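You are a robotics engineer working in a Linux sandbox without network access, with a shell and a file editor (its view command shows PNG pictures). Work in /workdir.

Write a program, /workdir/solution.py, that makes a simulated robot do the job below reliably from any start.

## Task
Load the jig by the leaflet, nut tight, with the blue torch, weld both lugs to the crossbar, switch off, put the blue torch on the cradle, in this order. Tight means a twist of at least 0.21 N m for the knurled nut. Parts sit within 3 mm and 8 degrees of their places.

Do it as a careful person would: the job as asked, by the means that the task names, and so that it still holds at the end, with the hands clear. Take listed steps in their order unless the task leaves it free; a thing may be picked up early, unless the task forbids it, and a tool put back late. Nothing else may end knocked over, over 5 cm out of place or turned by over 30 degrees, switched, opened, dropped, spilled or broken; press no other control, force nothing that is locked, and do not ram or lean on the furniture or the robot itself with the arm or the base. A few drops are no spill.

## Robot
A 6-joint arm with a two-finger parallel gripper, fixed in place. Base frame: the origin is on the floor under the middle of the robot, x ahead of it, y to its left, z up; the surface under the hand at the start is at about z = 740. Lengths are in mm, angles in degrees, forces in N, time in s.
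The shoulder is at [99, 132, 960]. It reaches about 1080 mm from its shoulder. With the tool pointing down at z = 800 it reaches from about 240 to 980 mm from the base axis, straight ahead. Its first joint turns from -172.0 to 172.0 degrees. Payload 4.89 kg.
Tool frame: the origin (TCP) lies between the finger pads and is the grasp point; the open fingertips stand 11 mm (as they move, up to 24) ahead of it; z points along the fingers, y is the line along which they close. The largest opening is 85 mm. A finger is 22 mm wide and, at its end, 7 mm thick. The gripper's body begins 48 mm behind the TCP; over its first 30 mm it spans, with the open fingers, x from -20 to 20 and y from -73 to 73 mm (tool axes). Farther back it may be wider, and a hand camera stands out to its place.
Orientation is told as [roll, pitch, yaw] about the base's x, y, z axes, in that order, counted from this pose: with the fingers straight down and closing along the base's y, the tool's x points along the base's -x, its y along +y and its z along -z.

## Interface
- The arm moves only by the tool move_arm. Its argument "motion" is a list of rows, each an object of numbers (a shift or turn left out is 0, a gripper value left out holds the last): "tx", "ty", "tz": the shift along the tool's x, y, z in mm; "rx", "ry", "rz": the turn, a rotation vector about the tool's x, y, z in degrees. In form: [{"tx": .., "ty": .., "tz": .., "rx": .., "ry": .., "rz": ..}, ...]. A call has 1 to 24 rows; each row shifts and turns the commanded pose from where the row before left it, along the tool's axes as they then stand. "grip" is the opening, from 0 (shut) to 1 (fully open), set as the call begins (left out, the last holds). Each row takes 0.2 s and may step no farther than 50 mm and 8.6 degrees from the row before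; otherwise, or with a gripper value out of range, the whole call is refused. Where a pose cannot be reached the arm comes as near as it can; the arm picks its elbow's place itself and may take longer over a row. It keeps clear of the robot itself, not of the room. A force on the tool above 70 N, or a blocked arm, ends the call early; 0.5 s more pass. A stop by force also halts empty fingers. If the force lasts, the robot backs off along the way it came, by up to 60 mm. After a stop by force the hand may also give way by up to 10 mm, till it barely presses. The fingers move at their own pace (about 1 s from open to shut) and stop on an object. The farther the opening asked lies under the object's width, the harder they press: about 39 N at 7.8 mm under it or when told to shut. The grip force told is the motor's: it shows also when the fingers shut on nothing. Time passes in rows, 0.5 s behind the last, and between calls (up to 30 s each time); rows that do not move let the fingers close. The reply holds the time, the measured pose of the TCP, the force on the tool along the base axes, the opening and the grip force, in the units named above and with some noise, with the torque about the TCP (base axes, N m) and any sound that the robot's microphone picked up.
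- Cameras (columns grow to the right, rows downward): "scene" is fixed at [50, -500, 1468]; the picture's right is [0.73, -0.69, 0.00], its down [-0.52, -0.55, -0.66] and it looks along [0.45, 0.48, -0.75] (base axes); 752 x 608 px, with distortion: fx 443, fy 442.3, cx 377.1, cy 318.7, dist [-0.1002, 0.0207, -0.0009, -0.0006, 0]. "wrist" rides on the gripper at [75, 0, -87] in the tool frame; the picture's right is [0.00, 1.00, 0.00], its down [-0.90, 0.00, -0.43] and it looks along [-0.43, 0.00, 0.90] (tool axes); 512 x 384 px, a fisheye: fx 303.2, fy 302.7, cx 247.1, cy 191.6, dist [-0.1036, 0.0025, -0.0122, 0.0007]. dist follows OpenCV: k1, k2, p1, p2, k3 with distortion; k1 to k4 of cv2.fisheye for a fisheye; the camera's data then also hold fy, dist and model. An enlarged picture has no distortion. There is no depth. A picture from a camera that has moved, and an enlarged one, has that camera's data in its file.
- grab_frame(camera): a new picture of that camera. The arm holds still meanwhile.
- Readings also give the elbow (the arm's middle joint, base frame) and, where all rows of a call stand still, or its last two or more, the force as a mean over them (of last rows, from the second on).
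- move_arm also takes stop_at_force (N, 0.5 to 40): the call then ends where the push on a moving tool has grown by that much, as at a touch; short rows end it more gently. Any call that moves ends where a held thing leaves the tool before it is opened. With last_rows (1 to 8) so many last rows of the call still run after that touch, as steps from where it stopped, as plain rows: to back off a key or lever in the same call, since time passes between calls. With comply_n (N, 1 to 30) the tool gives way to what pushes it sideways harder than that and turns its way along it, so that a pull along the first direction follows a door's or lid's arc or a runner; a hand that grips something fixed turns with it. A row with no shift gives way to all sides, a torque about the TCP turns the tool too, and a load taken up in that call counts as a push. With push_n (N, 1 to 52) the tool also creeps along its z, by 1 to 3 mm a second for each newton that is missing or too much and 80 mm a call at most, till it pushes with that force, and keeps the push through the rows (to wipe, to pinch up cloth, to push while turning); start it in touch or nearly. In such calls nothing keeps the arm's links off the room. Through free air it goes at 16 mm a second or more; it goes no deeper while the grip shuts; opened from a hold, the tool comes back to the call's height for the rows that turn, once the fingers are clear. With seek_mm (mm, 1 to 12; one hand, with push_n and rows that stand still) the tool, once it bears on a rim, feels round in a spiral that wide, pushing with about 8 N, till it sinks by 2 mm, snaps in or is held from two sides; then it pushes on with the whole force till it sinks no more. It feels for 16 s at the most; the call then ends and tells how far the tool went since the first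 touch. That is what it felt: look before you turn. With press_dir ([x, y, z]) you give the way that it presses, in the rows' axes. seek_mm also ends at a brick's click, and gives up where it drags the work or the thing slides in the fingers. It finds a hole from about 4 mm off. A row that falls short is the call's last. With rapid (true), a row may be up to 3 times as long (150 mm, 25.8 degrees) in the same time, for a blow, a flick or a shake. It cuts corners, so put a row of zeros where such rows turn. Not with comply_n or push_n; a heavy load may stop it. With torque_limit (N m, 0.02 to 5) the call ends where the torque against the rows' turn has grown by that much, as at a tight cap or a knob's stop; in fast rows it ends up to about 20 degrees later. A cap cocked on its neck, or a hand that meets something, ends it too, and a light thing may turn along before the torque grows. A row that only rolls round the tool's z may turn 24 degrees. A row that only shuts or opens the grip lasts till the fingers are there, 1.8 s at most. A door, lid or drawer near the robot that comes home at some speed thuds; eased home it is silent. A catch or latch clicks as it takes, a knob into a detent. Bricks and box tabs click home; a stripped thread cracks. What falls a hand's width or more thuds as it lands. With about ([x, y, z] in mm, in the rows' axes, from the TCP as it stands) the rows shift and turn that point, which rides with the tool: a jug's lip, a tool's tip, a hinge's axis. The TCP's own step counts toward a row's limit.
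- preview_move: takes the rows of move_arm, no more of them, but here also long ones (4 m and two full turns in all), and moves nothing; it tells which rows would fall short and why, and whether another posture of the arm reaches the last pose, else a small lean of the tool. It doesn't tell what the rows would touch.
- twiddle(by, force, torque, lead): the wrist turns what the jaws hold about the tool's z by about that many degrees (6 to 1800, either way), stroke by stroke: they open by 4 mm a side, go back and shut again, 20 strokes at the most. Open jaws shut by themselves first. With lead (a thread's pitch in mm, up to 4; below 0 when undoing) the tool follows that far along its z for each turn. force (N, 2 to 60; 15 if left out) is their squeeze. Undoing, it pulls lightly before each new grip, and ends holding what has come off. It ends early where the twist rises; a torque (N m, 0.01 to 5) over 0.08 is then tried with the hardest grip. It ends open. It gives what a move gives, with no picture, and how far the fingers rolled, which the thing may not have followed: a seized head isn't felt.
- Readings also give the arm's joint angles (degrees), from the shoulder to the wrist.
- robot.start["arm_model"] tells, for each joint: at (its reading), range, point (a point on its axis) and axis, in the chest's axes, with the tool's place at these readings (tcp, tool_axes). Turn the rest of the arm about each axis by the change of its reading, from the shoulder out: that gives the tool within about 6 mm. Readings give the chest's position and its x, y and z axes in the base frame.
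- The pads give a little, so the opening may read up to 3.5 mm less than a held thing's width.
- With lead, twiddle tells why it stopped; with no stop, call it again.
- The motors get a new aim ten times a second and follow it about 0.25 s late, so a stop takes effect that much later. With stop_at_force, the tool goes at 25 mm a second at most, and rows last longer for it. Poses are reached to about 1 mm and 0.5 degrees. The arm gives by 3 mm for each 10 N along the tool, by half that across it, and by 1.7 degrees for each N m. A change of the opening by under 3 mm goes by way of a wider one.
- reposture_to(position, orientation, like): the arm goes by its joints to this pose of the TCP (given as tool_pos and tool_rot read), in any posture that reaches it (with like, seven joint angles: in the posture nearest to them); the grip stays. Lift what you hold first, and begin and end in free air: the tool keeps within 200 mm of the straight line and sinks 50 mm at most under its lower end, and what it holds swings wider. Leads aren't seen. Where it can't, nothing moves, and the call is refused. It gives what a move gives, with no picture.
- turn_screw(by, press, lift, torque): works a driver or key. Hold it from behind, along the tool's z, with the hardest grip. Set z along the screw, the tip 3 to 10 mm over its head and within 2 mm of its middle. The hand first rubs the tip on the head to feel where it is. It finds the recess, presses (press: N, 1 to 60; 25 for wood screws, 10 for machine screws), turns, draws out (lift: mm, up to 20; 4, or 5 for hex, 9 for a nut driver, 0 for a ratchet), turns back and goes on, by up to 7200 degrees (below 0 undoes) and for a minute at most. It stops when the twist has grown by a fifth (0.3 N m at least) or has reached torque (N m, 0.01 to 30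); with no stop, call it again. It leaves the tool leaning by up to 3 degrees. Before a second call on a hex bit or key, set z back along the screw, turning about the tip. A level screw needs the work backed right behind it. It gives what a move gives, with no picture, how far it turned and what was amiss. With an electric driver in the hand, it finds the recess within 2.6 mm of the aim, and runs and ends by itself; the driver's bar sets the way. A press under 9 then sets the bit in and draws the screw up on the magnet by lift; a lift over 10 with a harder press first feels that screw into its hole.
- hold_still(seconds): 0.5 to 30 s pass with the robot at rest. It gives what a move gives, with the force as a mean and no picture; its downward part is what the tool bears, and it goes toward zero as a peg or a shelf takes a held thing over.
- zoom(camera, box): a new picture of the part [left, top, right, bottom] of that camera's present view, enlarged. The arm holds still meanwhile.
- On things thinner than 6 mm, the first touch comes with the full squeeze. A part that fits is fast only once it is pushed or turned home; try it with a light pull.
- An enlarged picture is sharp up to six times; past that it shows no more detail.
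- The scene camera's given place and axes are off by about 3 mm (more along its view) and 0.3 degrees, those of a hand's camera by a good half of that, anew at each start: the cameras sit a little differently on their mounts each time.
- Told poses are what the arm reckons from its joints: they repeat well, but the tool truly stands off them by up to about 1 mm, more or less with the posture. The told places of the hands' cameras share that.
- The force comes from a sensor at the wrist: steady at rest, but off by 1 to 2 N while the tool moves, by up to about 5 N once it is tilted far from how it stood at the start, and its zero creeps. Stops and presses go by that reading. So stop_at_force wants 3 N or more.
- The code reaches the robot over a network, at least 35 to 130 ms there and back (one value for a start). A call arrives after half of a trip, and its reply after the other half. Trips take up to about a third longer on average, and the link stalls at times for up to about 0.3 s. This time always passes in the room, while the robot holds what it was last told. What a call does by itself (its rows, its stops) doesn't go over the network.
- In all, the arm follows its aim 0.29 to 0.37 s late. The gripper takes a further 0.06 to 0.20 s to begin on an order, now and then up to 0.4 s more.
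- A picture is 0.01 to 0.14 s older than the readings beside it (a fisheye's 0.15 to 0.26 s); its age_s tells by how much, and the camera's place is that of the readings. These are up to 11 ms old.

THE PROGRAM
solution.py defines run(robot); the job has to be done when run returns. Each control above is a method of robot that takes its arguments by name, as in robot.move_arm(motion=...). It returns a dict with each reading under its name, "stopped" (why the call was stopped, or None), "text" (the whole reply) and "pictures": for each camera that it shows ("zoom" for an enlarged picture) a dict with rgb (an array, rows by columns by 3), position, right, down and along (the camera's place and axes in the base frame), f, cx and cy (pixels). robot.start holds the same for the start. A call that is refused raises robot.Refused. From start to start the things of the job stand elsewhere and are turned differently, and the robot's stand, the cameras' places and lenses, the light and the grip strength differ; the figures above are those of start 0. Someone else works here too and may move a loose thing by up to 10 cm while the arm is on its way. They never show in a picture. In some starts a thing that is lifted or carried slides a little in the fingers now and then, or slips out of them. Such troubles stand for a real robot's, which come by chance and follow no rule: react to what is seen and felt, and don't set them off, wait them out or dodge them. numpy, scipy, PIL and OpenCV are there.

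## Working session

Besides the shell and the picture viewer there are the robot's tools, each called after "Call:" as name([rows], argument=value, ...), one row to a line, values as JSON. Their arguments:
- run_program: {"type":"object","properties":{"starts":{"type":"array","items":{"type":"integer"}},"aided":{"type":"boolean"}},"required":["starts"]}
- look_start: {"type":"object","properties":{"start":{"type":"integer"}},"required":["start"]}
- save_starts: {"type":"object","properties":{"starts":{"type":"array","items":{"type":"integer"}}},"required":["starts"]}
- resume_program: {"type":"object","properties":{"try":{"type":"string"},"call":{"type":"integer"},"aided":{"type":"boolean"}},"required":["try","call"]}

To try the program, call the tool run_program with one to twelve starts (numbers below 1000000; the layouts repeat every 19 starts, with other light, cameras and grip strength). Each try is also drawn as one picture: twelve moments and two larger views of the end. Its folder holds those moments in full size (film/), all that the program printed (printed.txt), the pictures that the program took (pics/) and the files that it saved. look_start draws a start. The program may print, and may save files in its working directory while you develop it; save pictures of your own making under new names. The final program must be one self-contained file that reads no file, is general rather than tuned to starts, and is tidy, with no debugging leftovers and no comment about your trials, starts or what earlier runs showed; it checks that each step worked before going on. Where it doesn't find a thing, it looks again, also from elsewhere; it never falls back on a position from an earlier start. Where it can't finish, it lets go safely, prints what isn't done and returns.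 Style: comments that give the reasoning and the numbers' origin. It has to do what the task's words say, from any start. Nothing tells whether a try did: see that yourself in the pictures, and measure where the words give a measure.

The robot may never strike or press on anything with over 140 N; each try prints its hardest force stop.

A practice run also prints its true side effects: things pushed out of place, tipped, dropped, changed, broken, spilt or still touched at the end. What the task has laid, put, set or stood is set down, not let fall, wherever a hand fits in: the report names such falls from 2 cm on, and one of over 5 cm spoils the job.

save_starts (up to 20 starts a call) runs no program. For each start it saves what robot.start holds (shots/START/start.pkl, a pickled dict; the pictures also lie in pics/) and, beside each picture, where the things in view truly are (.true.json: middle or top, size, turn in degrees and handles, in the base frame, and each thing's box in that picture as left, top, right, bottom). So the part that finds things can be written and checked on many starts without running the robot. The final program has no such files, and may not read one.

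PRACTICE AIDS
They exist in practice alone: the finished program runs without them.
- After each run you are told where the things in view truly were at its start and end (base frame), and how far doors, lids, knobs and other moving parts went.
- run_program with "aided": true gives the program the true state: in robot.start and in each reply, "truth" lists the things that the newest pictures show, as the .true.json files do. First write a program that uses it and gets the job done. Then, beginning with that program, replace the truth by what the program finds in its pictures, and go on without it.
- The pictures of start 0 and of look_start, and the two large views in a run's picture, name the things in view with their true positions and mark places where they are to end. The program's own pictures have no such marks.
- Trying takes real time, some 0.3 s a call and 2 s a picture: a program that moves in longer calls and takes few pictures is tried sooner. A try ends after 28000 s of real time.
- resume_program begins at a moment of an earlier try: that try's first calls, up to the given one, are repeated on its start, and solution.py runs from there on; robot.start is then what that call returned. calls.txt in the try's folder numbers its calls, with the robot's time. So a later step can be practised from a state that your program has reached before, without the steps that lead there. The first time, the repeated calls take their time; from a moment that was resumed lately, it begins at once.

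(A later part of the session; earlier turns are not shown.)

```bash
cd /workdir; cat dev/src/3_*.py dev/src/4_*.py
```

```text
# ---------------------------------------------------------------- seeing

# The hand camera on its mount, in the tool's frame (columns: right, down, along).
CAMERA = Pose((75, 0, -87.4), turn(Y * -25.55) @ turn(Z * 90))
CLEAR_EDGE = 0.04  # relative step of brightness per pixel that stands well above the grain


def pixels(lens, q):
    """Where points given in a camera's frame fall in its picture."""
    x = q[:, :2] / np.maximum(q[:, 2:], 1.0)
    r = np.linalg.norm(x, axis=1, keepdims=True) + 1e-9
    if lens.get("model") == "fisheye":
        a = np.arctan(r)
        x = x / r * a * np.polyval(np.r_[lens["dist"][::-1], 1], a * a)
    elif "dist" in lens:
        x = x * np.polyval(np.r_[lens["dist"][1::-1], 1], np.minimum(r * r, 3))
    return x * (lens["f"], lens.get("fy", lens["f"])) + (lens["cx"], lens["cy"])


def sample(image, uv):
    uv = uv.astype(np.float32)
    return cv2.remap(image, uv[..., 0], uv[..., 1], cv2.INTER_LINEAR)


def structure(rgb, blur):
    """Structure tensor of the colours, relative to the brightness round about: alike in bright and dim light."""
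    image = cv2.GaussianBlur(rgb.astype(np.float32), (0, 0), blur)
    level = cv2.GaussianBlur(image, (0, 0), 4) + 20
    gx, gy = (cv2.Sobel(image, cv2.CV_32F, i, 1 - i, scale=0.125) / level for i in (1, 0))
    return np.dstack([(gx * gx).mean(2), (gx * gy).mean(2), (gy * gy).mean(2)])


def edge_strength(tensor, nx, ny):
    """How much more the picture changes along the normal (nx, ny) than across it."""
    xx, xy, yy = tensor[..., 0], tensor[..., 1], tensor[..., 2]
    along = np.maximum(xx * nx * nx + 2 * xy * nx * ny + yy * ny * ny, 0)
    return np.maximum(np.sqrt(along) - 1.5 * np.sqrt(np.maximum(xx + yy - along, 0)), 0)


class Picture:
    def __init__(self, data, tool_position=None, opening=85.0, mount=CAMERA):
        """With tool_position it is the hand camera's; then its place follows from the tool's and the mount."""
        self.rgb, self.lens, self.opening = data["rgb"], data, opening
        axes = Rotation.from_matrix(np.c_[data["right"], data["down"], data["along"]]).as_matrix()
        self.camera = Pose(data["position"], axes)
        self.tensor = structure(self.rgb, 1.0)
        self.dim = np.percentile(self.rgb.max(2), 30) / 255  # about the brightness of the dark table
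        self.tool = None
        if tool_position is not None:
            self.tool = Pose(tool_position, axes @ CAMERA.R.T)
            self.camera = self.tool @ mount

    def project(self, points):
        return pixels(self.lens, self.camera.inverse(np.atleast_2d(points)))

    def pixel(self, point):
        """The size of a pixel there, in mm."""
        return norm(point - self.camera.p) / self.lens["f"]

    def shows(self, points, margin=4):
        uv = self.project(points)
        return ((uv > margin) & (uv < vec(*self.rgb.shape[1::-1]) - margin)).all(1)

    def plan(self, corner, size, step):
        """The xy plane of the pose `corner` as seen from above, and which of it is in view."""
        # The mapping is smooth, so every eighth point is enough.
        x, y = np.meshgrid(*(step * (np.arange(0, n, 8) + 3.5) for n in size))
        uv = self.project(corner(np.c_[x.ravel(), y.ravel(), np.zeros(x.size)])).reshape(*x.shape, 2)
        uv = cv2.resize(uv.astype(np.float32), None, fx=8, fy=8)[:size[1], :size[0]]
        return sample(self.rgb, uv), ((uv > 4) & (uv < np.float32(self.rgb.shape[1::-1]) - 4)).all(2)


class Sighting:
    """The edges of a shape that one picture should show, about where the shape is thought to be."""

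    def __init__(self, picture, shape, pose, others):
        self.picture = picture
        eye = picture.camera.p
        points, tangents = shape.edges(pose.inverse(eye))
        keep = picture.shows(pose(points))
        if keep.any():
            keep[keep] = ~Solids([(shape, pose)]).hide(pose(points[keep]), eye)
        self.own = max(1, keep.sum())
        if keep.any():
            hand = [(make(picture.opening), picture.tool) for make in (finger_shape, palm_shape)]
            keep[keep] = ~Solids(list(others) + hand).hide(pose(points[keep]), eye)
        self.points, self.tangents = points[keep], tangents[keep]

    def profiles(self, pose, reach):
        """Edge strength within `reach` mm across each edge; also the offsets in mm, and the planes' normals."""
        picture, points, tangents = self.picture, pose(self.points), self.tangents @ pose.R.T
        rays = points - picture.camera.p
        normals = unit(np.cross(tangents, rays))
        uv = picture.project(points)
        along = unit(picture.project(points + 0.1 * tangents) - uv)
        across = np.c_[-along[:, 1], along[:, 0]]
        per_mm = ((picture.project(points + 0.1 * normals) - uv) * across).sum(1) * 10
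        width = max(reach * np.median(np.abs(per_mm)), 1.0)
        steps = np.linspace(-width, width, 2 * math.ceil(2 * width) + 1)
        tensor = sample(picture.tensor, uv[:, None] + across[:, None] * steps[:, None])
        return edge_strength(tensor, across[:, :1], across[:, 1:]), steps / per_mm[:, None], normals

    def match(self, pose, reach, nearest=False):
        """For each edge point: how far along its normal the likeliest edge lies, and how much that counts."""
        strength, offsets, normals = self.profiles(pose, 1.3 * reach)
        before, at, after = strength[:, :-2], strength[:, 1:-1], strength[:, 2:]
        t = np.linspace(-1, 1, strength.shape[1])[1:-1]
        worth = np.sqrt(np.minimum(at, CLEAR_EDGE) if nearest else at) * (1 - 0.7 * t * t)
        worth *= (at >= before) & (at > after)
        i, k = np.arange(len(worth)), worth.argmax(1)
        a, b, c = before[i, k], at[i, k], after[i, k]
        between = np.clip(0.5 * (a - c) / np.minimum(a - 2 * b + c, -1e-6), -0.5, 0.5)
        offset = offsets[i, k + 1] + between * (offsets[:, 1] - offsets[:, 0])
        return offset, np.minimum(b / CLEAR_EDGE, 1) ** 2 * (worth[i, k] > 0), normals

    def score(self, pose):
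        """The share of the edges that the picture bears out, 0 to 1."""
        tolerance = max(0.5, 0.8 * self.picture.pixel(pose.p))
        offset, weight, _ = self.match(pose, 2 * tolerance, nearest=True)
        return float((np.sqrt(weight) * np.clip(2 - np.abs(offset) / tolerance, 0, 1)).mean())


def sightings(shape, pose, pictures, others):
    seen = [Sighting(picture, shape, pose, others) for picture in pictures]
    return [s for s in seen if len(s.points) >= max(12, 0.3 * s.own)]


def equations(seen, pose, reach):
    """Weighted linear equations for a small shift and turn (radians, about its origin) of a shape."""
    for s in seen:
        offset, weight, normals = s.match(pose, reach)
        points = pose(s.points)
        pixel = s.picture.pixel(pose.p)
        # The errors within a picture go together, so a whole picture counts like one fine measurement.
        weight = np.sqrt(weight / (1 + (offset / max(reach / 2, pixel)) ** 2) / len(offset)) / (0.03 + 0.15 * pixel)
        yield s, points, normals * weight[:, None], offset * weight


def fit(shape, pose, pictures, others=(), slack=(5, 5, 1, 1, 1, 10), axes=np.eye(3), reaches=(3, 1.5, 0.8)):
    """Fit a shape to pictures. `slack`: how far its place and turn may be off along and about `axes`.

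    Returns the pose and the share of its edges that the pictures bear out.
    """
    prior = np.kron(np.eye(2), axes.T) / np.r_[slack[:3], np.radians(slack[3:])][:, None]
    start = pose
    for reach in reaches:
        seen = sightings(shape, pose, pictures, others)
        if not seen:
            return pose, 0.0
        for _ in range(3):
            A = [prior]
            b = [prior @ np.r_[start.p - pose.p, np.radians(turn_of(start.R @ pose.R.T))]]
            for _, points, normals, offset in equations(seen, pose, reach):
                A.append(np.c_[normals, np.cross(points - pose.p, normals)])
                b.append(offset)
            step = np.linalg.lstsq(np.vstack(A), np.concatenate(b), rcond=None)[0]
            pose = Pose(pose.p + step[:3], turn(np.degrees(step[3:])) @ pose.R)
    return pose, float(np.average([s.score(pose) for s in seen], weights=[len(s.points) for s in seen]))


def calibrate(shape, pose, pictures, mount):
    """Fit a level shape and the hand camera's mount together, from pictures taken all round it."""
    # The mount is told to within about 2 mm and 0.2 degrees.
    prior = np.diag(np.r_[0, 0, 0, 1e4, 1e4, 0, [1 / 3] * 3, [1 / math.radians(0.4)] * 3])
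    for reach in (6, 4, 2, 1.2, 0.8):
        seen = sightings(shape, pose, pictures, ())
        for _ in range(3):
            A = [prior]
            b = [prior @ np.r_[[0] * 6, CAMERA.p - mount.p, np.radians(turn_of(CAMERA.R @ mount.R.T))]]
            for s, points, normals, offset in equations(seen, pose, reach):
                R, eye = s.picture.tool.R, s.picture.camera.p
                A.append(np.c_[normals, np.cross(points - pose.p, normals),
                               -normals @ R, -np.cross(points - eye, normals) @ R])
                b.append(offset)
            step = np.linalg.lstsq(np.vstack(A), np.concatenate(b), rcond=None)[0]
            pose = Pose(pose.p + step[:3], turn(np.degrees(step[3:6])) @ pose.R)
            mount = Pose(mount.p + step[6:9], turn(np.degrees(step[9:])) @ mount.R)
            for picture in pictures:
                picture.camera = picture.tool @ mount
    return pose, mount, min((s.score(pose) for s in seen), default=0.0)


# ---------------------------------------------------------------- searching

# Hue from, hue to, least and most saturation of the things' colours, with room for the cameras' casts.
COLOURS = {"blue": (195, 240, 0.35, 1), "red": (340, 372, 0.35, 1), "copper": (12, 40, 0.28, 1),
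           "brass": (37, 80, 0.25, 1), "grey": (0, 360, 0, 0.33), "shiny": (0, 360, 0, 0.33)}
BINS = 8  # directions of edges told apart in a search
CELL = 2.0


def colour_masks(rgb, dim):
    hue, saturation, value = cv2.split(cv2.cvtColor(rgb.astype(np.float32) / 255, cv2.COLOR_RGB2HSV))
    masks = {name: ((hue - a) % 360 <= b - a) & (saturation >= least) & (saturation <= most)
             for name, (a, b, least, most) in COLOURS.items()}
    masks["brass"] |= (hue > 45) & (hue < 100) & (saturation > 0.1) & (value > 0.92)  # in a glare
    masks["shiny"] &= value > 1.35 * dim
    return masks


def colour_share(shape, pose, pictures, others):
    """The share of a shape's visible surface that has its colour."""
    points, hits = pose([point for _, point in shape.spots]), []
    for picture in pictures:
        hidden = Solids([(shape, pose), *others]).hide(points, picture.camera.p)
        masks = colour_masks(sample(picture.rgb, picture.project(points)[None]), picture.dim)
        hits += [masks[shape.spots[i][0]][0, i] for i in np.flatnonzero(picture.shows(points) & ~hidden)]
    return float(np.mean(hits)) if hits else 0.0


class Overview:
    """Pictures laid together as seen from above, to try a shape's outline at every place at once.

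    At each height the pictures agree only about the edges that truly lie at that height.
    """

    def __init__(self, pictures, centre, half, R=np.eye(3)):
        """It covers `half` round the centre, along the axes R."""
        self.pictures = pictures
        self.size = 2 * np.ceil(np.ones(2) * half / CELL).astype(int)
        self.frame = Pose(np.r_[centre[:2], 0], R) @ Pose(np.r_[-self.size * CELL / 2, 0])
        self.flat = [self._flatten(picture) for picture in pictures]
        self.layers = {}
        # One picture shows things as from its own place; many together show them as from far above.
        self.eye = self.flat[0][0] if len(pictures) == 1 else 1e6 * Z

    def _flatten(self, picture):
        """One picture on the table's plane: a map for each edge direction and colour, and its weight."""
        camera = self.frame.inverse @ picture.camera
        eye, n = camera.p, 2 * min(400, int(self.size.max() * CELL / 2) + 60)
        lens, (height, width) = picture.lens, picture.rgb.shape[:2]
        middle = camera.R @ vec(width / 2 - lens["cx"], height / 2 - lens["cy"], lens["f"])
        low = eye[:2] + middle[:2] * (TABLE - eye[2]) / middle[2] - n / 2
        rgb, inside = picture.plan(self.frame @ Pose(np.r_[low, TABLE]), (n, n), 1.0)
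        x, y = np.meshgrid(*(np.arange(n, dtype=np.float32) + np.float32(low[i] - eye[i]) for i in (0, 1)))
        steep = 1 / (1 + (x * x + y * y) / np.float32(eye[2] - TABLE) ** 2)
        weight = cv2.erode(inside.astype(np.uint8), np.ones((5, 5))) * steep ** (3 if len(self.pictures) > 1 else 0)

        def shrunk(values):
            return cv2.resize(255 * values * weight, (n // 2, n // 2), interpolation=cv2.INTER_AREA).astype(np.uint8)

        tensor, maps = structure(rgb, 1.0), []
        for a in np.arange(BINS) * math.pi / BINS:
            strength = edge_strength(tensor, np.float32(-math.sin(a)), np.float32(math.cos(a)))
            maps.append(shrunk(cv2.dilate(strength / (strength + CLEAR_EDGE), np.ones((2, 2)))))
        maps += [shrunk(mask.astype(np.float32)) for mask in colour_masks(rgb, picture.dim).values()]
        return eye, low + 0.5, maps + [shrunk(1)]

    def layer(self, z, channel):
        z = 4 * round(z / 4)
        if (z, channel) not in self.layers:
            total = np.zeros(self.size[::-1], np.float32)
            for eye, low, maps in self.flat:
                scale = (eye[2] - TABLE) / max(eye[2] - z, 1)
                warp = np.c_[scale * np.eye(2), (eye[:2] * (1 - scale) - low) / CELL]
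                total += cv2.warpAffine(maps[channel], warp, tuple(map(int, self.size)),
                                        flags=cv2.INTER_LINEAR | cv2.WARP_INVERSE_MAP)
            self.layers[z, channel] = (total + 3 if channel == -1 else
                                       (255 * total / self.layer(z, -1)).astype(np.uint8))
        return self.layers[z, channel]

    def _sum(self, points, channels):
        w, h = self.size
        total = np.zeros((h, w), np.uint16)
        for (x, y, z), channel in zip(points, channels):
            i, j = round(x / CELL), round(y / CELL)
            if abs(i) < w and abs(j) < h:
                part = self.layer(z, channel)[max(j, 0):h + min(j, 0), max(i, 0):w + min(i, 0)]
                total[max(-j, 0):h - max(j, 0), max(-i, 0):w - max(i, 0)] += part
        return total / np.float32(255 * max(1, len(points)))

    def scores(self, shape, pose):
        """How well a shape shows at every cell, in the turn and at the height of a pose in the overview's frame."""
        sight = unit(self.eye - pose.p - np.r_[self.size * CELL / 2, 0])
        points, tangents, spots, colours = outline(shape, tuple(np.round(sight @ pose.R, 1)))
        t = tangents @ pose.R.T
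        t -= t[:, 2:] * sight / sight[2]
        bins = np.round(np.arctan2(t[:, 1], t[:, 0]) * BINS / math.pi).astype(int) % BINS
        return self._sum(pose(points), bins) * (0.2 + self._sum(pose(spots), colours))


@functools.lru_cache(4096)
def outline(shape, sight):
    """What shows of a shape from afar: up to 120 edge points, their directions, its spots, their colours' maps."""
    eye, solids = 1e4 * vec(*sight), Solids([(shape, Pose())])
    points, tangents = shape.edges(eye)
    keep = np.flatnonzero(~solids.hide(points, eye) & (np.abs(tangents @ unit(eye)) < 0.9))
    keep = keep[::len(keep) // 120 + 1]
    spots = np.array([point for _, point in shape.spots])
    shown = np.flatnonzero(~solids.hide(spots, eye))
    return points[keep], tangents[keep], spots[shown], [BINS + list(COLOURS).index(shape.spots[i][0]) for i in shown]


def peaks(values, least, apart):
    """The highest values of a map, each with its column and row; it uses the map up."""
    while True:
        _, value, _, cell = cv2.minMaxLoc(values)
        if value < least:
            return
        yield value, np.array(cell)
        cv2.circle(values, cell, apart, 0, -1)


def guesses(overviews, shape, rest, z, yaws):
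    """Scores and poses of a shape at height z, turned from upright by `rest`, the likeliest first."""
    frame = overviews[0].frame
    tried = [Pose(Z * z, frame.R.T @ turn(Z * yaw) @ rest) for yaw in yaws]
    best, which = np.zeros(overviews[0].size[::-1], np.float32), np.zeros(overviews[0].size[::-1], int)
    for k, pose in enumerate(tried):
        score = sum(overview.scores(shape, pose) for overview in overviews) / len(overviews)
        which[score > best] = k
        best = np.maximum(best, score)
    for score, (i, j) in itertools.islice(peaks(best, 0.08, 5), 80):
        yield score, frame @ tried[which[j, i]].shifted(CELL * vec(i, j, 0))


def all_round(shape, sweep=360):
    """Yaws so close together that no point of the outline is over 3 mm from its place."""
    return np.linspace(0, sweep, max(12, round(math.radians(sweep) * shape.radius / 6)), endpoint=False)


def best_views(pictures, shape, pose, count=4):
    """The pictures that show most of a shape, the nearest first."""
    points = pose(shape.points[::4])
    worth = [picture.shows(points).mean() / picture.pixel(pose.p) for picture in pictures]
    return [pictures[i] for i in np.argsort(worth)[::-1][:count] if worth[i] > 0]


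def known_already(shape, pose, others):
    return any(other is shape and norm((place.p - pose.p)[:2]) < 10 for other, place in others)


def confirm(shape, guess, pictures, others):
    """Fit a guess; the score joins its edges, its colour and how much of it is in plain sight."""
    views = best_views(pictures, shape, guess)
    lean = 1 if angle(guess.axis, Z) < 5 else 10
    pose, score = fit(shape, guess, views, others, (5, 5, 1, lean, lean, 10), reaches=(4, 2, 1))
    if not score or known_already(shape, pose, others):
        return 0.0, pose
    shown = max((len(seen.points) / seen.own for seen in sightings(shape, pose, views, others)), default=0)
    return score * min(1.0, 0.2 + colour_share(shape, pose, views, others)) * min(1.0, 0.35 + shown), pose


def could_rest(part, pose, room, tolerance=6.5):
    """Whether a part could be there: it neither cuts into anything nor hangs in the air."""
    points = pose(part.body)
    gaps = np.minimum(room.distance(points), points[:, 2] - TABLE)
    if part is PIN and pose.axis[2] > 0.99 and gaps.min() < -tolerance:
        gaps = gaps[part.body[:, 2] > -23.5]  # its foot may be in a hole, and then its collar bears it
    return abs(gaps.min()) < tolerance


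def candidates(part, overviews, others, count, rests, floors):
    """Scored poses of a part, `count` for each way that it may rest, at the likeliest of some heights."""
    room, pictures = Solids(others), [picture for overview in overviews for picture in overview.pictures]
    for rest in rests:
        upright, low = rest[2, 2] > 0.99, (part.body @ rest[2]).min()
        yaws = [0] if part.round and abs(rest[2, 2]) > 0.99 else all_round(part, 180 if part in (BAR, STRAP) else 360)
        ranked = heapq.merge(*(guesses(overviews, part, rest, TABLE + floor - low, yaws) for floor in floors),
                             key=lambda guess: -guess[0])
        for guess in itertools.islice((pose for _, pose in ranked if could_rest(part, pose, room)), count):
            score, pose = confirm(part, guess, pictures, others)
            if could_rest(part, pose, room):
                yield score * (1 if upright else 0.9), part, pose


def find_fixtures(overview, jig):
    """The boards, the leaflet and the torch on its cradle, as (shape, pose); None if the torch isn't seen."""
    found = [(JIG, jig)]
    facing = heading(jig.R[:, 0]) - 90 + np.arange(-45, 45, 1.5)  # the leaflet faces the jig
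    for shape, z, yaws in ((PIN_BOARD, TABLE + 12, None), (LUG_BOARD, TABLE + 12, None),
                           (LEAFLET, TABLE, facing), (TORCH, TABLE + 95, None)):
        ranked = guesses([overview], shape, np.eye(3), z, all_round(shape) if yaws is None else yaws)
        tries = [confirm(shape, guess, overview.pictures, found) for _, guess in itertools.islice(ranked, 4)]
        score, pose = max(tries, key=lambda t: t[0], default=(0, None))
        if score > 0.15:
            found.append((shape, pose))
        elif shape is TORCH:
            return None
    return found + [(LEAD, pose), (CRADLE, pose)]


def novelties(before, now, known):
    """Points where edges have turned up between two overviews, the most marked first.

    Those at the `known` things come last: new edges are to be expected at tall things, and where parts came or went.
    """
    z, fresh = TABLE + 16, np.zeros(now.size[::-1], np.float32)
    for k in range(BINS):
        fresh += np.maximum(now.layer(z, k) - cv2.dilate(before.layer(z, k), np.ones((3, 3))).astype(int) - 25, 0)
    worth = np.ones_like(fresh)
    for shape, pose in known:
        for x, y, height in now.frame.inverse(pose(shape.body)) / CELL:
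            # What stands above the plane is seen up to 22 degrees off the upright.
            cv2.circle(worth, (round(x), round(y)), round(3 + 0.4 * abs(height - z / CELL)), 0.1, -1)
    for _, cell in peaks(cv2.GaussianBlur(fresh * worth, (0, 0), 6), 3, 20):
        yield now.frame(np.r_[CELL * cell, z])


def squared(part, pose):
    """The same pose, made exactly upright if it nearly is, and with a round part's x axis level."""
    R = min((pose.R @ like for like in part.likes), key=lambda R: -round(R[2, 2], 3))
    tilt = angle(R[:, 2], Z)
    if part.round:
        return Pose(pose.p, turn(Z * (heading(R[:, 2]) + 90)) @ turn(X * tilt) if tilt > 3 else np.eye(3))
    return Pose(pose.p, R if tilt > 3 else swing(R[:, 2], Z) @ R)


def by_its_holes(bar, pictures, others):
    """A crossbar's pose, rolled as needed: its outline is the same on all four sides, but only two have holes."""
    top = max((bar @ Pose(R=turn(X * roll)) for roll in range(0, 360, 90)), key=lambda side: side.axis[2])
    score = fit(BAR_HOLES, top, pictures, others, (3, 2, 2, 0.1, 1, 1), top.R)[1]
    return top if score > 0.5 else top @ Pose(R=turn(X * 90))


def pinpoint(part, guess, pictures, others):
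    """A part's pose and score from close pictures, whichever way it rests near the guess."""
    room = Solids(others)

    def polish(pose, lean):
        pose, rise = fit(part, pose, pictures, others, (3, 3, 3, lean, lean, 8))[0], 2
        height = pose(part.body)[:, 2].min() - TABLE
        if height < 4:  # the table's height is better known than two pictures can tell it
            pose, rise = pose.shifted(-height * Z), 0.1
        pose, score = fit(part, pose, pictures, others, (2, 2, rise, lean / 3, lean / 3, 3), reaches=(1.5, 0.8))
        score *= min(1.0, 0.3 + colour_share(part, pose, pictures, others)) * (not known_already(part, pose, others))
        return squared(part, pose), score if could_rest(part, pose, room, 3) else 0.8 * score

    def settle(pose):
        """A small tilt is hard to tell, and parts mostly rest on a face or lie on their side."""
        pose = squared(part, by_its_holes(pose, pictures, others) if part is BAR else pose)
        ups = [Z, -Z, part.rests[1][2]] if part.round else [X, -X, Y, -Y, Z]
        up = max(np.array(ups) @ pose.R.T, key=lambda up: up[2])
        leaning = polish(pose, 8)
        level = polish(Pose(pose.p, swing(up, Z) @ pose.R), 0.1) if up[2] > 0.95 else leaning
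        return level if level[1] > leaning[1] - 0.05 else leaning

    best = settle(confirm(part, guess, pictures, others)[1])
    if best[1] > 0.75 and part is not NUT:  # a nut looks much the same upside down
        return best
    # A part that has fallen may lie on top of anything, lean on it, or stand on its edge.
    if part.round:
        rests = [turn(X * tilt) for tilt in range(0, 181, 15)]
    else:
        rests = [turn(tilt) @ rest for rest in part.rests for tilt in [0 * X] + ring(13, 0, 6) + ring(26, 0, 8)]
        rests += {LUG: [turn(X * 90), turn(Y * -90)], STRAP: [turn(X * 90)], BAR: []}[part]
    overviews = [Overview([picture], guess.p, part.radius + 30) for picture in pictures]
    options = sorted(candidates(part, overviews, others, 3, rests, range(0, 65, 8)), key=lambda c: -c[0])
    return max([best] + [settle(pose) for _, _, pose in options[:6]], key=lambda option: option[1])


def spot_jig(picture):
    """A rough pose of the jig: two yellow rings 170 apart, and the yellow label that tells its ends apart."""
    low, step = vec(-400, -1100), 1.5
    rgb = picture.plan(Pose(np.r_[low, TABLE + 16]), (1067, 1467), step)[0].astype(np.float32)
    yellow = (np.minimum(rgb[..., 0], rgb[..., 1]) - rgb[..., 2]) / (rgb.max(2) + 15) > 0.27
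    _, _, stats, centres = cv2.connectedComponentsWithStats(
        cv2.morphologyEx(yellow.astype(np.uint8), cv2.MORPH_CLOSE, np.ones((5, 5))))
    area = stats[:, cv2.CC_STAT_AREA] * step ** 2
    blobs = centres[(area > 120) & (area < 900)] * step + low
    found = []
    for a, b in itertools.permutations(blobs, 2):
        if abs(norm(b - a) - 170) < 8:
            pose = Pose(np.r_[(a + b) / 2, TABLE + 16], turn(Z * heading(b - a)))
            label = np.linalg.norm(blobs - pose((-112, 40, 0))[:2], axis=1).min()
            found.append((label + abs(norm(b - a) - 170), pose))
    error, pose = min(found, key=lambda f: f[0], default=(math.inf, None))
    return pose if error < 12 else None


def in_fingers(shape, expected, picture, others):
    """The pose and score of a held thing. The pads centre it; it can only pivot between them and slide downward."""
    tool = picture.tool
    closing = tool.R[:, 1]
    down = unit(-Z + closing[2] * closing)
    axes = np.c_[np.cross(closing, down), closing, down]

    def refine(guess, sink, pivot):
        return fit(shape, guess, [picture], others, (1.2, 0.4, sink, 0.4, pivot, 0.4), axes, (2, 1, 0.6))

    def slid(drop, pivot):
        R = turn(closing * pivot)
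        return Pose(tool.p + R @ (expected.p - tool.p) + drop * down, R @ expected.R)

    pose, score = refine(expected, 1.2, 0.6)
    if score < 0.8:
        tries = [refine(slid(drop, pivot), 6, 4) for drop in range(0, 29, 4) for pivot in (0, 5, -5, 12, -12)]
        # Among so many tries one may fit a little better by chance, so a pivot has to earn its keep.
        return max([(pose, score)] + [(other, worth - 0.04 - 0.008 * norm(turn_of(other.R @ expected.R.T)))
                                      for other, worth in tries], key=lambda t: t[1])
    return pose, score


def bead_cover(before, after, seam):
    """For each eighth of a seam, the share of a strip along its corner that has taken on another look."""
    points = seam(grid(np.arange(-21.75, 22, 0.5), np.arange(-3.5, 3.6, 0.5), [0]))
    old, new = (np.log(sample(p.rgb, p.project(points).reshape(88, -1, 2)).mean(2) + 15) for p in (before, after))
    near = np.ones((3, 3))  # the two pictures may be half a millimetre apart
    changed = (new > cv2.dilate(old, near) + 0.25) | (new < cv2.erode(old, near) - 0.25)
    return changed.reshape(8, -1).mean(1)
```

```bash
cd /workdir; cat dev/src/5_*.py dev/src/6_*.py
```

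```text
# ---------------------------------------------------------------- the arm

# From the arm's model: the first joint's place, the wrist's offset from it, and the lengths of the links.
BASE, SIDESTEP, UPPER_ARM, FOREARM, WRIST, HAND = vec(60, 0, 960), 134, 425, 392, 100, 242
TOUCH = 6  # a push that the wrist's sensor tells safely from its own noise


class Upset(Exception):
    """Something didn't go as planned; the step has to begin again with a fresh look."""


class Lost(Upset):
    """A thing isn't where it was thought to be."""


def posture(tool):
    """First joint, last joint and points along wrist and forearm, elbow up; None if out of easy reach."""
    wrist = tool.p - HAND * tool.axis - BASE
    if norm(wrist[:2]) < 230:
        return None
    first = heading(wrist) - math.degrees(math.asin(SIDESTEP / norm(wrist[:2])))
    out, side = turn(Z * first).T[:2]
    link = unit(np.cross(tool.axis, side))
    knee = wrist - WRIST * link - SIDESTEP * side
    bend = (knee @ knee - UPPER_ARM ** 2 - FOREARM ** 2) / (2 * UPPER_ARM * FOREARM)
    last = math.degrees(math.atan2(tool.R[:, 0] @ np.cross(link, tool.axis), -tool.R[:, 0] @ link))
    if not -0.93 < bend < 0.993 or abs(first) > 165 or abs(last) > 170 or abs(tool.axis @ side) > 0.9:
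        return None
    shoulder = math.atan2(knee @ out, knee[2]) - math.atan2(FOREARM * math.sqrt(1 - bend ** 2),
                                                            UPPER_ARM + FOREARM * bend)
    elbow = UPPER_ARM * (math.sin(shoulder) * out + math.cos(shoulder) * Z)
    chain = [wrist, wrist - WRIST * link, knee, knee + 0.3 * (elbow - knee)]
    return first, last, BASE + np.array(chain + [(a + b) / 2 for a, b in zip(chain, chain[1:])])


def between(a, b, step):
    """The poses of the rows from a to b. The tool turns the way round that the last joint allows."""
    def lean_and_yaw(tool):
        lean = swing(-Z, tool.axis)
        yaw, joints = heading(-lean.T @ tool.R[:, 0]), posture(tool)
        middle = joints[0] - joints[1] if joints else heading(tool.p)
        return np.r_[turn_of(lean), middle + wrap(yaw - middle)]

    first, last = lean_and_yaw(a), lean_and_yaw(b)
    if norm(turn_of(b.R @ a.R.T)) < 5 and norm(b.p - a.p) < 150:
        last[3] = first[3] + wrap(last[3] - first[3])
    rows = max(1, math.ceil(norm(b.p - a.p) / step), math.ceil((norm((last - first)[:3]) + abs(last - first)[3]) / 8))
    poses = []
    for t in np.arange(1, rows + 1) / rows:
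        angles = first + t * (last - first)
        poses.append(Pose(a.p + t * (b.p - a.p), turn(angles[:3]) @ tool_down(angles[3])))
    return poses


def one_row(a, b):
    return norm(b.p - a.p) < 49.5 and norm(turn_of(b.R @ a.R.T)) < 8.5


class Arm:
    def __init__(self, robot):
        self.robot, self.reading = robot, robot.start
        self.lens = robot.start["pictures"]["wrist"]
        self.mount = CAMERA

    @property
    def pose(self):
        rotation = Rotation.from_euler("xyz", self.reading["tool_rot"], degrees=True)
        return Pose(self.reading["tool_pos"], rotation.as_matrix() @ tool_down(0))

    @property
    def opening(self):
        return self.reading["opening"]

    def follow(self, poses, rest=0, **options):
        """Go through the poses, a row each, then stand still for `rest` rows. Tells why it stopped, if it did."""
        poses = list(poses) + list(poses[-1:]) * rest
        while poses:
            # A call begins where the arm truly is, which may be a little short of the last row.
            if not one_row(self.pose, poses[0]):
                poses[:1] = between(self.pose, poses[0], 40)
            rows = []
            for a, b in zip([self.pose] + poses, poses[:24]):
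                step = a.inverse @ b
                rows.append(dict(zip(("tx", "ty", "tz", "rx", "ry", "rz"), np.r_[step.p, turn_of(step.R)].tolist())))
            self.reading = self.robot.move_arm(motion=rows, **options)
            if self.reading["stopped"]:
                return self.reading["stopped"]
            del poses[:24]
        return None

    def move(self, target, step=40, **options):
        return self.follow(between(self.pose, target, step), **options)

    def feel(self, target, force=TOUCH, step=5):
        """Go slowly, and stop at a touch."""
        return self.move(target, step, stop_at_force=force)

    def grip(self, opening):
        self.reading = self.robot.move_arm(motion=[{"tx": 0}], grip=opening / 85)

    def picture(self, point, half):
        """An enlarged picture that reaches about `half` mm round a point."""
        q = (self.pose @ self.mount).inverse(point)
        size = vec(*self.lens["rgb"].shape[1::-1])
        reach = np.clip(self.lens["f"] * math.atan(half / norm(q)), 30, size.min() / 2 - 1)
        centre = np.clip(pixels(self.lens, q[None])[0], reach, size - reach)
        box = [int(round(edge)) for edge in (*(centre - reach), *(centre + reach))]
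        data = self.robot.zoom(camera="wrist", box=box)["pictures"]["zoom"]
        return Picture(data, self.pose.p, self.opening, self.mount)


# ---------------------------------------------------------------- planning

CRUISE = TABLE + 105  # nothing that moves across the table hangs lower: a pin on the jig stands 91 high
SIGHT = turn(Y * -11) @ Z  # a line of sight in the tool's frame, midway between the fingers and the picture's top


def lowest(tool, points):
    balls = tool(HAND_BALLS[:, :3])[:, 2] - HAND_BALLS[:, 3]
    return min(tool(points)[:, 2].min(), balls.min())


def clearance(tool, points, room):
    """How far the arm and these points of the tool's frame keep from everything; -inf if out of reach."""
    joints = posture(tool)
    if joints is None:
        return -math.inf
    centres = np.vstack([tool(HAND_BALLS[:, :3]), joints[2]])
    radii = np.r_[HAND_BALLS[:, 3], [65] * len(joints[2])]
    gaps = np.minimum(room.distance(centres, 90), centres[:, 2] - TABLE) - radii
    gap = min(lowest(tool, points) - TABLE, gaps.min())
    return gap if gap < 0 else min(gap, room.distance(tool(points)).min())


def way_out(tool, points, room):
    """The least gap on the way from a pose up to cruising height, and its end.

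    Straight up is best; beside tall things and at the end of the arm's reach a slanting way is taken.
    """
    rise, best = CRUISE - lowest(tool, points), (-math.inf, tool)
    if rise < 2:
        return 20, tool
    for slant in [Z] + ring(0.5, 1) + ring(1.2, 1):
        top = tool.shifted(rise * slant)
        gap = posture(top) and min(clearance(pose, points, room) for pose in between(tool, top, 12)[::-1])
        if gap and gap > best[0] + 2:
            best = (gap, top)
        if best[0] > 4:
            break
    return best


def route(start, target, points, room):
    """Rows from start across to the target: as low as is clear, and drawn in where the reach ends."""
    def above(tool, z, pull):
        return Pose(np.r_[tool.p[:2] - pull * unit(tool.p[:2]), max(z, tool.p[2])], tool.R)

    turning = between(start, Pose(start.p, target.R), 40)
    safe = CRUISE + max(tool.p[2] - lowest(tool, points) for tool in [start] + turning)
    best = (-math.inf, None)
    for rise, pull in itertools.product((0, 40, 90, 160, 260), (0, 60, 160)):
        z = max(safe, min(start.p[2], target.p[2])) + rise
        stops = [start, above(start, z, pull), above(target, z, pull), target]
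        legs = [between(a, b, 40) if norm(a.p - b.p) + norm(turn_of(a.R @ b.R.T)) > 1 else []
                for a, b in zip(stops, stops[1:])]
        # The ends were checked when they were chosen; the way across has to keep well clear.
        gap = min([clearance(tool, points, room) + 8 for tool in legs[0] + legs[2] + legs[1][-1:]]
                  + [clearance(tool, points, room) for tool in legs[1][:-1]] + [20])
        if gap > best[0]:
            best = (gap, (legs[0] + legs[1] + legs[2])[:-1] + [target])
        if gap >= 10:
            break
    if best[0] < 3:
        raise Upset("no clear way for the arm")
    return best[1]


def cheapest(options, extra):
    """The option with the least sum of its own cost and a dearer one, worked out only as far as needed."""
    best = (math.inf, None)
    for cost, option in sorted(options, key=lambda o: o[0]):
        if cost >= best[0]:
            break
        total = cost + extra(option)
        if total < best[0]:
            best = (total, option)
    return best


def wrist_cost(tool, last=0.0):
    """For turning the last joint from `last`, for coming near its ends, and for folding the arm up tightly."""
    joints = posture(tool)
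    if joints is None or abs(joints[1]) > 155:
        return math.inf
    folded = max(0, 310 - norm((joints[2][0] - BASE)[:2]))
    return abs(joints[1] - last) / 600 + (max(0, abs(joints[1]) - 110) / 60) ** 2 + (folded / 25) ** 2


def lean_cost(tool):
    lean = angle(tool.axis, -Z)
    return math.inf if lean > 62 else (lean / 40) ** 2 + (tool.R[2, 1] / 0.3) ** 2


def raised(tool, rise):
    """The tool's pose so much higher, the steepest way that lies in the plane of its pads."""
    closing = tool.R[:, 1]
    way = Z - closing[2] * closing
    return tool.shifted(rise * way / way[2])


def crowding(tool, openings, room, rise):
    """The cost of the hand standing there, going up by `rise` and on from there: infinite if it touches."""
    wide = hand_points(max(openings))
    if any(clearance(tool, hand_points(opening), room) < 1.5 for opening in openings):
        return math.inf
    gap = min(clearance(raised(tool, up), wide, room) for up in np.linspace(7, rise, 4))
    if gap >= 2:
        gap = min(gap, way_out(raised(tool, rise), wide, room)[0])
    return math.inf if gap < 2 else (max(0, 8 - gap) / 4) ** 2


def headroom(part, grip, pose):
    """How far the hand has to rise from this grip to be clear of the part."""
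    return pose(part.body)[:, 2].max() + 8 - (pose @ grip)(hand_points(part.width + 8))[:, 2].min()


def viewpoint(point, yaw, pitch, distance, side=0):
    """The tool's pose from which the camera sees a point from that far, and `side` degrees from straight ahead."""
    R = tool_down(yaw, pitch)
    return Pose(point - distance * R @ turn(X * side) @ SIGHT - R @ CAMERA.p, R)


def stereo_views(points, distance, room, last):
    """Two poses from which the camera sees these points from 32 degrees apart, with little in between."""
    def blocking(pair):
        if min(clearance(tool, hand_points(85), room) for tool in pair) < 12:
            return math.inf
        return 3 * sum(room.hide(points, (tool @ CAMERA).p).mean() for tool in pair)

    centre, options = (points.min(0) + points.max(0)) / 2, []
    for yaw, pitch in itertools.product(range(0, 360, 30), (-5, 10, -20, -35)):
        pair = [viewpoint(centre, yaw, pitch, distance, side) for side in (16, -16)]
        options.append((sum(wrist_cost(tool, last) for tool in pair) + abs(pitch + 5) / 100, pair))
    pair = cheapest(options, blocking)[1]
    if pair is None:
        raise Upset("no place to look from")
    return pair


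@functools.lru_cache(None)
def grips(part):
    """Ways to grip a part, as (cost, the tool in the part's frame); the pads close along the part's y."""
    found, tip, own = [], fingertip(part.width), Solids([(part, Pose())])
    yaws, pitches = ([0], np.arange(-120, 121, 7.5)) if part.round else ((0, 180), (0, 10, -10, 20, -20))
    for yaw, pitch, (rank, bite) in itertools.product(yaws, pitches, enumerate(part.bites)):
        for deeper in (0, -2, 2, 5) if abs(pitch) > 20 else [0]:
            R = tool_down(yaw, pitch)
            tool = Pose(bite - (tip - deeper) * R[:, 2], R)
            x, _, z = tool.inverse(part.flank).T
            share = min(1.0, ((abs(x) < 11) & (z < tip) & (z > tip - 37)).sum() / part.full)
            if share > 0.35 and own.distance(tool(hand_points(part.width + 4))).min() > 1.9:
                found.append((3 * (1 - share) ** 2 + 0.04 * rank, tool))
    if part is BAR:  # a square tube that lies on its side can be gripped just the same
        found += [(cost, Pose(R=turn(X * roll)) @ tool) for cost, tool in found for roll in (90, -90)]
    return found


def spins(part):
    return [Pose(R=turn(Z * a)) for a in range(0, 360, 15)] if part.round else [Pose()]


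def pick_options(part, pose, last):
    """Grips on a part where it is, as (cost, (the part's pose, the grip, the opening to come with))."""
    corners = grid((-11, 11), [0], [fingertip(part.width)])
    for start, (cost, grip) in itertools.product([pose @ spin for spin in spins(part)], grips(part)):
        tool = start @ grip
        cost += lean_cost(tool)
        if cost < math.inf and tool(corners)[:, 2].min() > TABLE + 1.4:
            cost += wrist_cost(tool, last)
            for play, tight in ((16, 0), (8, 0.8)):
                yield cost + tight, (start, grip, part.width + play)


def plan_place(part, grip, goals, room):
    """The cost and the pose of the best way to have a part in this grip at one of the goals."""
    options = [(lean_cost(goal @ grip) + wrist_cost(goal @ grip), goal) for goal in goals
               if goal.R[2] @ grip.axis < -0.45]
    openings = (part.width, part.width + 8)
    return cheapest(options, lambda goal: crowding(goal @ grip, openings, room, headroom(part, grip, goal)))


def resting(part, spot, R):
    """The pose of a part, turned by R, that rests on a spot."""
    return Pose(spot - Z * (part.body @ R[2]).min(), R)


def alike(part, pose):
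    return [pose @ spin @ Pose(R=like) for spin in spins(part) for like in part.likes]


Plan = collections.namedtuple("Plan", "cost start grip opening goal")


def plan_carry(part, pose, goals, room, last):
    """A grip that is clear both where the part is and at one of the goals, or None. `last`: the last joint now."""
    placing = functools.lru_cache(None)(lambda grip: plan_place(part, grip, goals, room))

    def rest_of_cost(option):
        start, grip, opening = option
        cost = crowding(start @ grip, (part.width, opening), room, headroom(part, grip, start))
        return cost if cost == math.inf else cost + placing(grip)[0]

    cost, option = cheapest(pick_options(part, pose, last), rest_of_cost)
    return option and Plan(cost, *option, placing(option[1])[1])


def plan_drag(part, pose, room, favoured):
    """Where the shut fingers can bear on a part's top, and a 30 mm shift that brings it to more room; or None.

    A shift along its bore topples a flat part that stands on edge, and doesn't set a round one rolling.
    """
    body, own, tools = pose(part.body), Solids([(part, pose)]), []
    for aim, yaw in itertools.product(pose(part.bites), range(0, 360, 30)):
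        above = Pose(np.r_[aim[:2], body[:, 2].max() + fingertip(0)], tool_down(yaw))
        lower = (above.shifted(-down * Z) for down in range(0, 40, 2))
        tools += itertools.islice((tool for tool in lower if own.distance(tool(hand_points(0))).min() < 2), 1)
    options = []
    for shift in ring(30, 0, 12):
        # Lifted by 3 it shows what would block the part; lifted by 10, what would block the fingers beside it.
        free = sum(min(lift, room.distance(body + share * shift + lift * Z).min())
                   for lift in (3, 10) for share in (0.3, 0.6, 1))
        cost = angle(shift, favoured) / 130 - free / 9 - 2 * abs(unit(shift) @ pose.axis)
        options += [(cost + wrist_cost(tool) + norm((tool.p - pose.p)[:2]) / 30, (tool, shift)) for tool in tools]
    return cheapest(options, lambda o: sum(crowding(tool, [0], room, 20) for tool in (o[0], o[0].shifted(o[1]))))[1]
```

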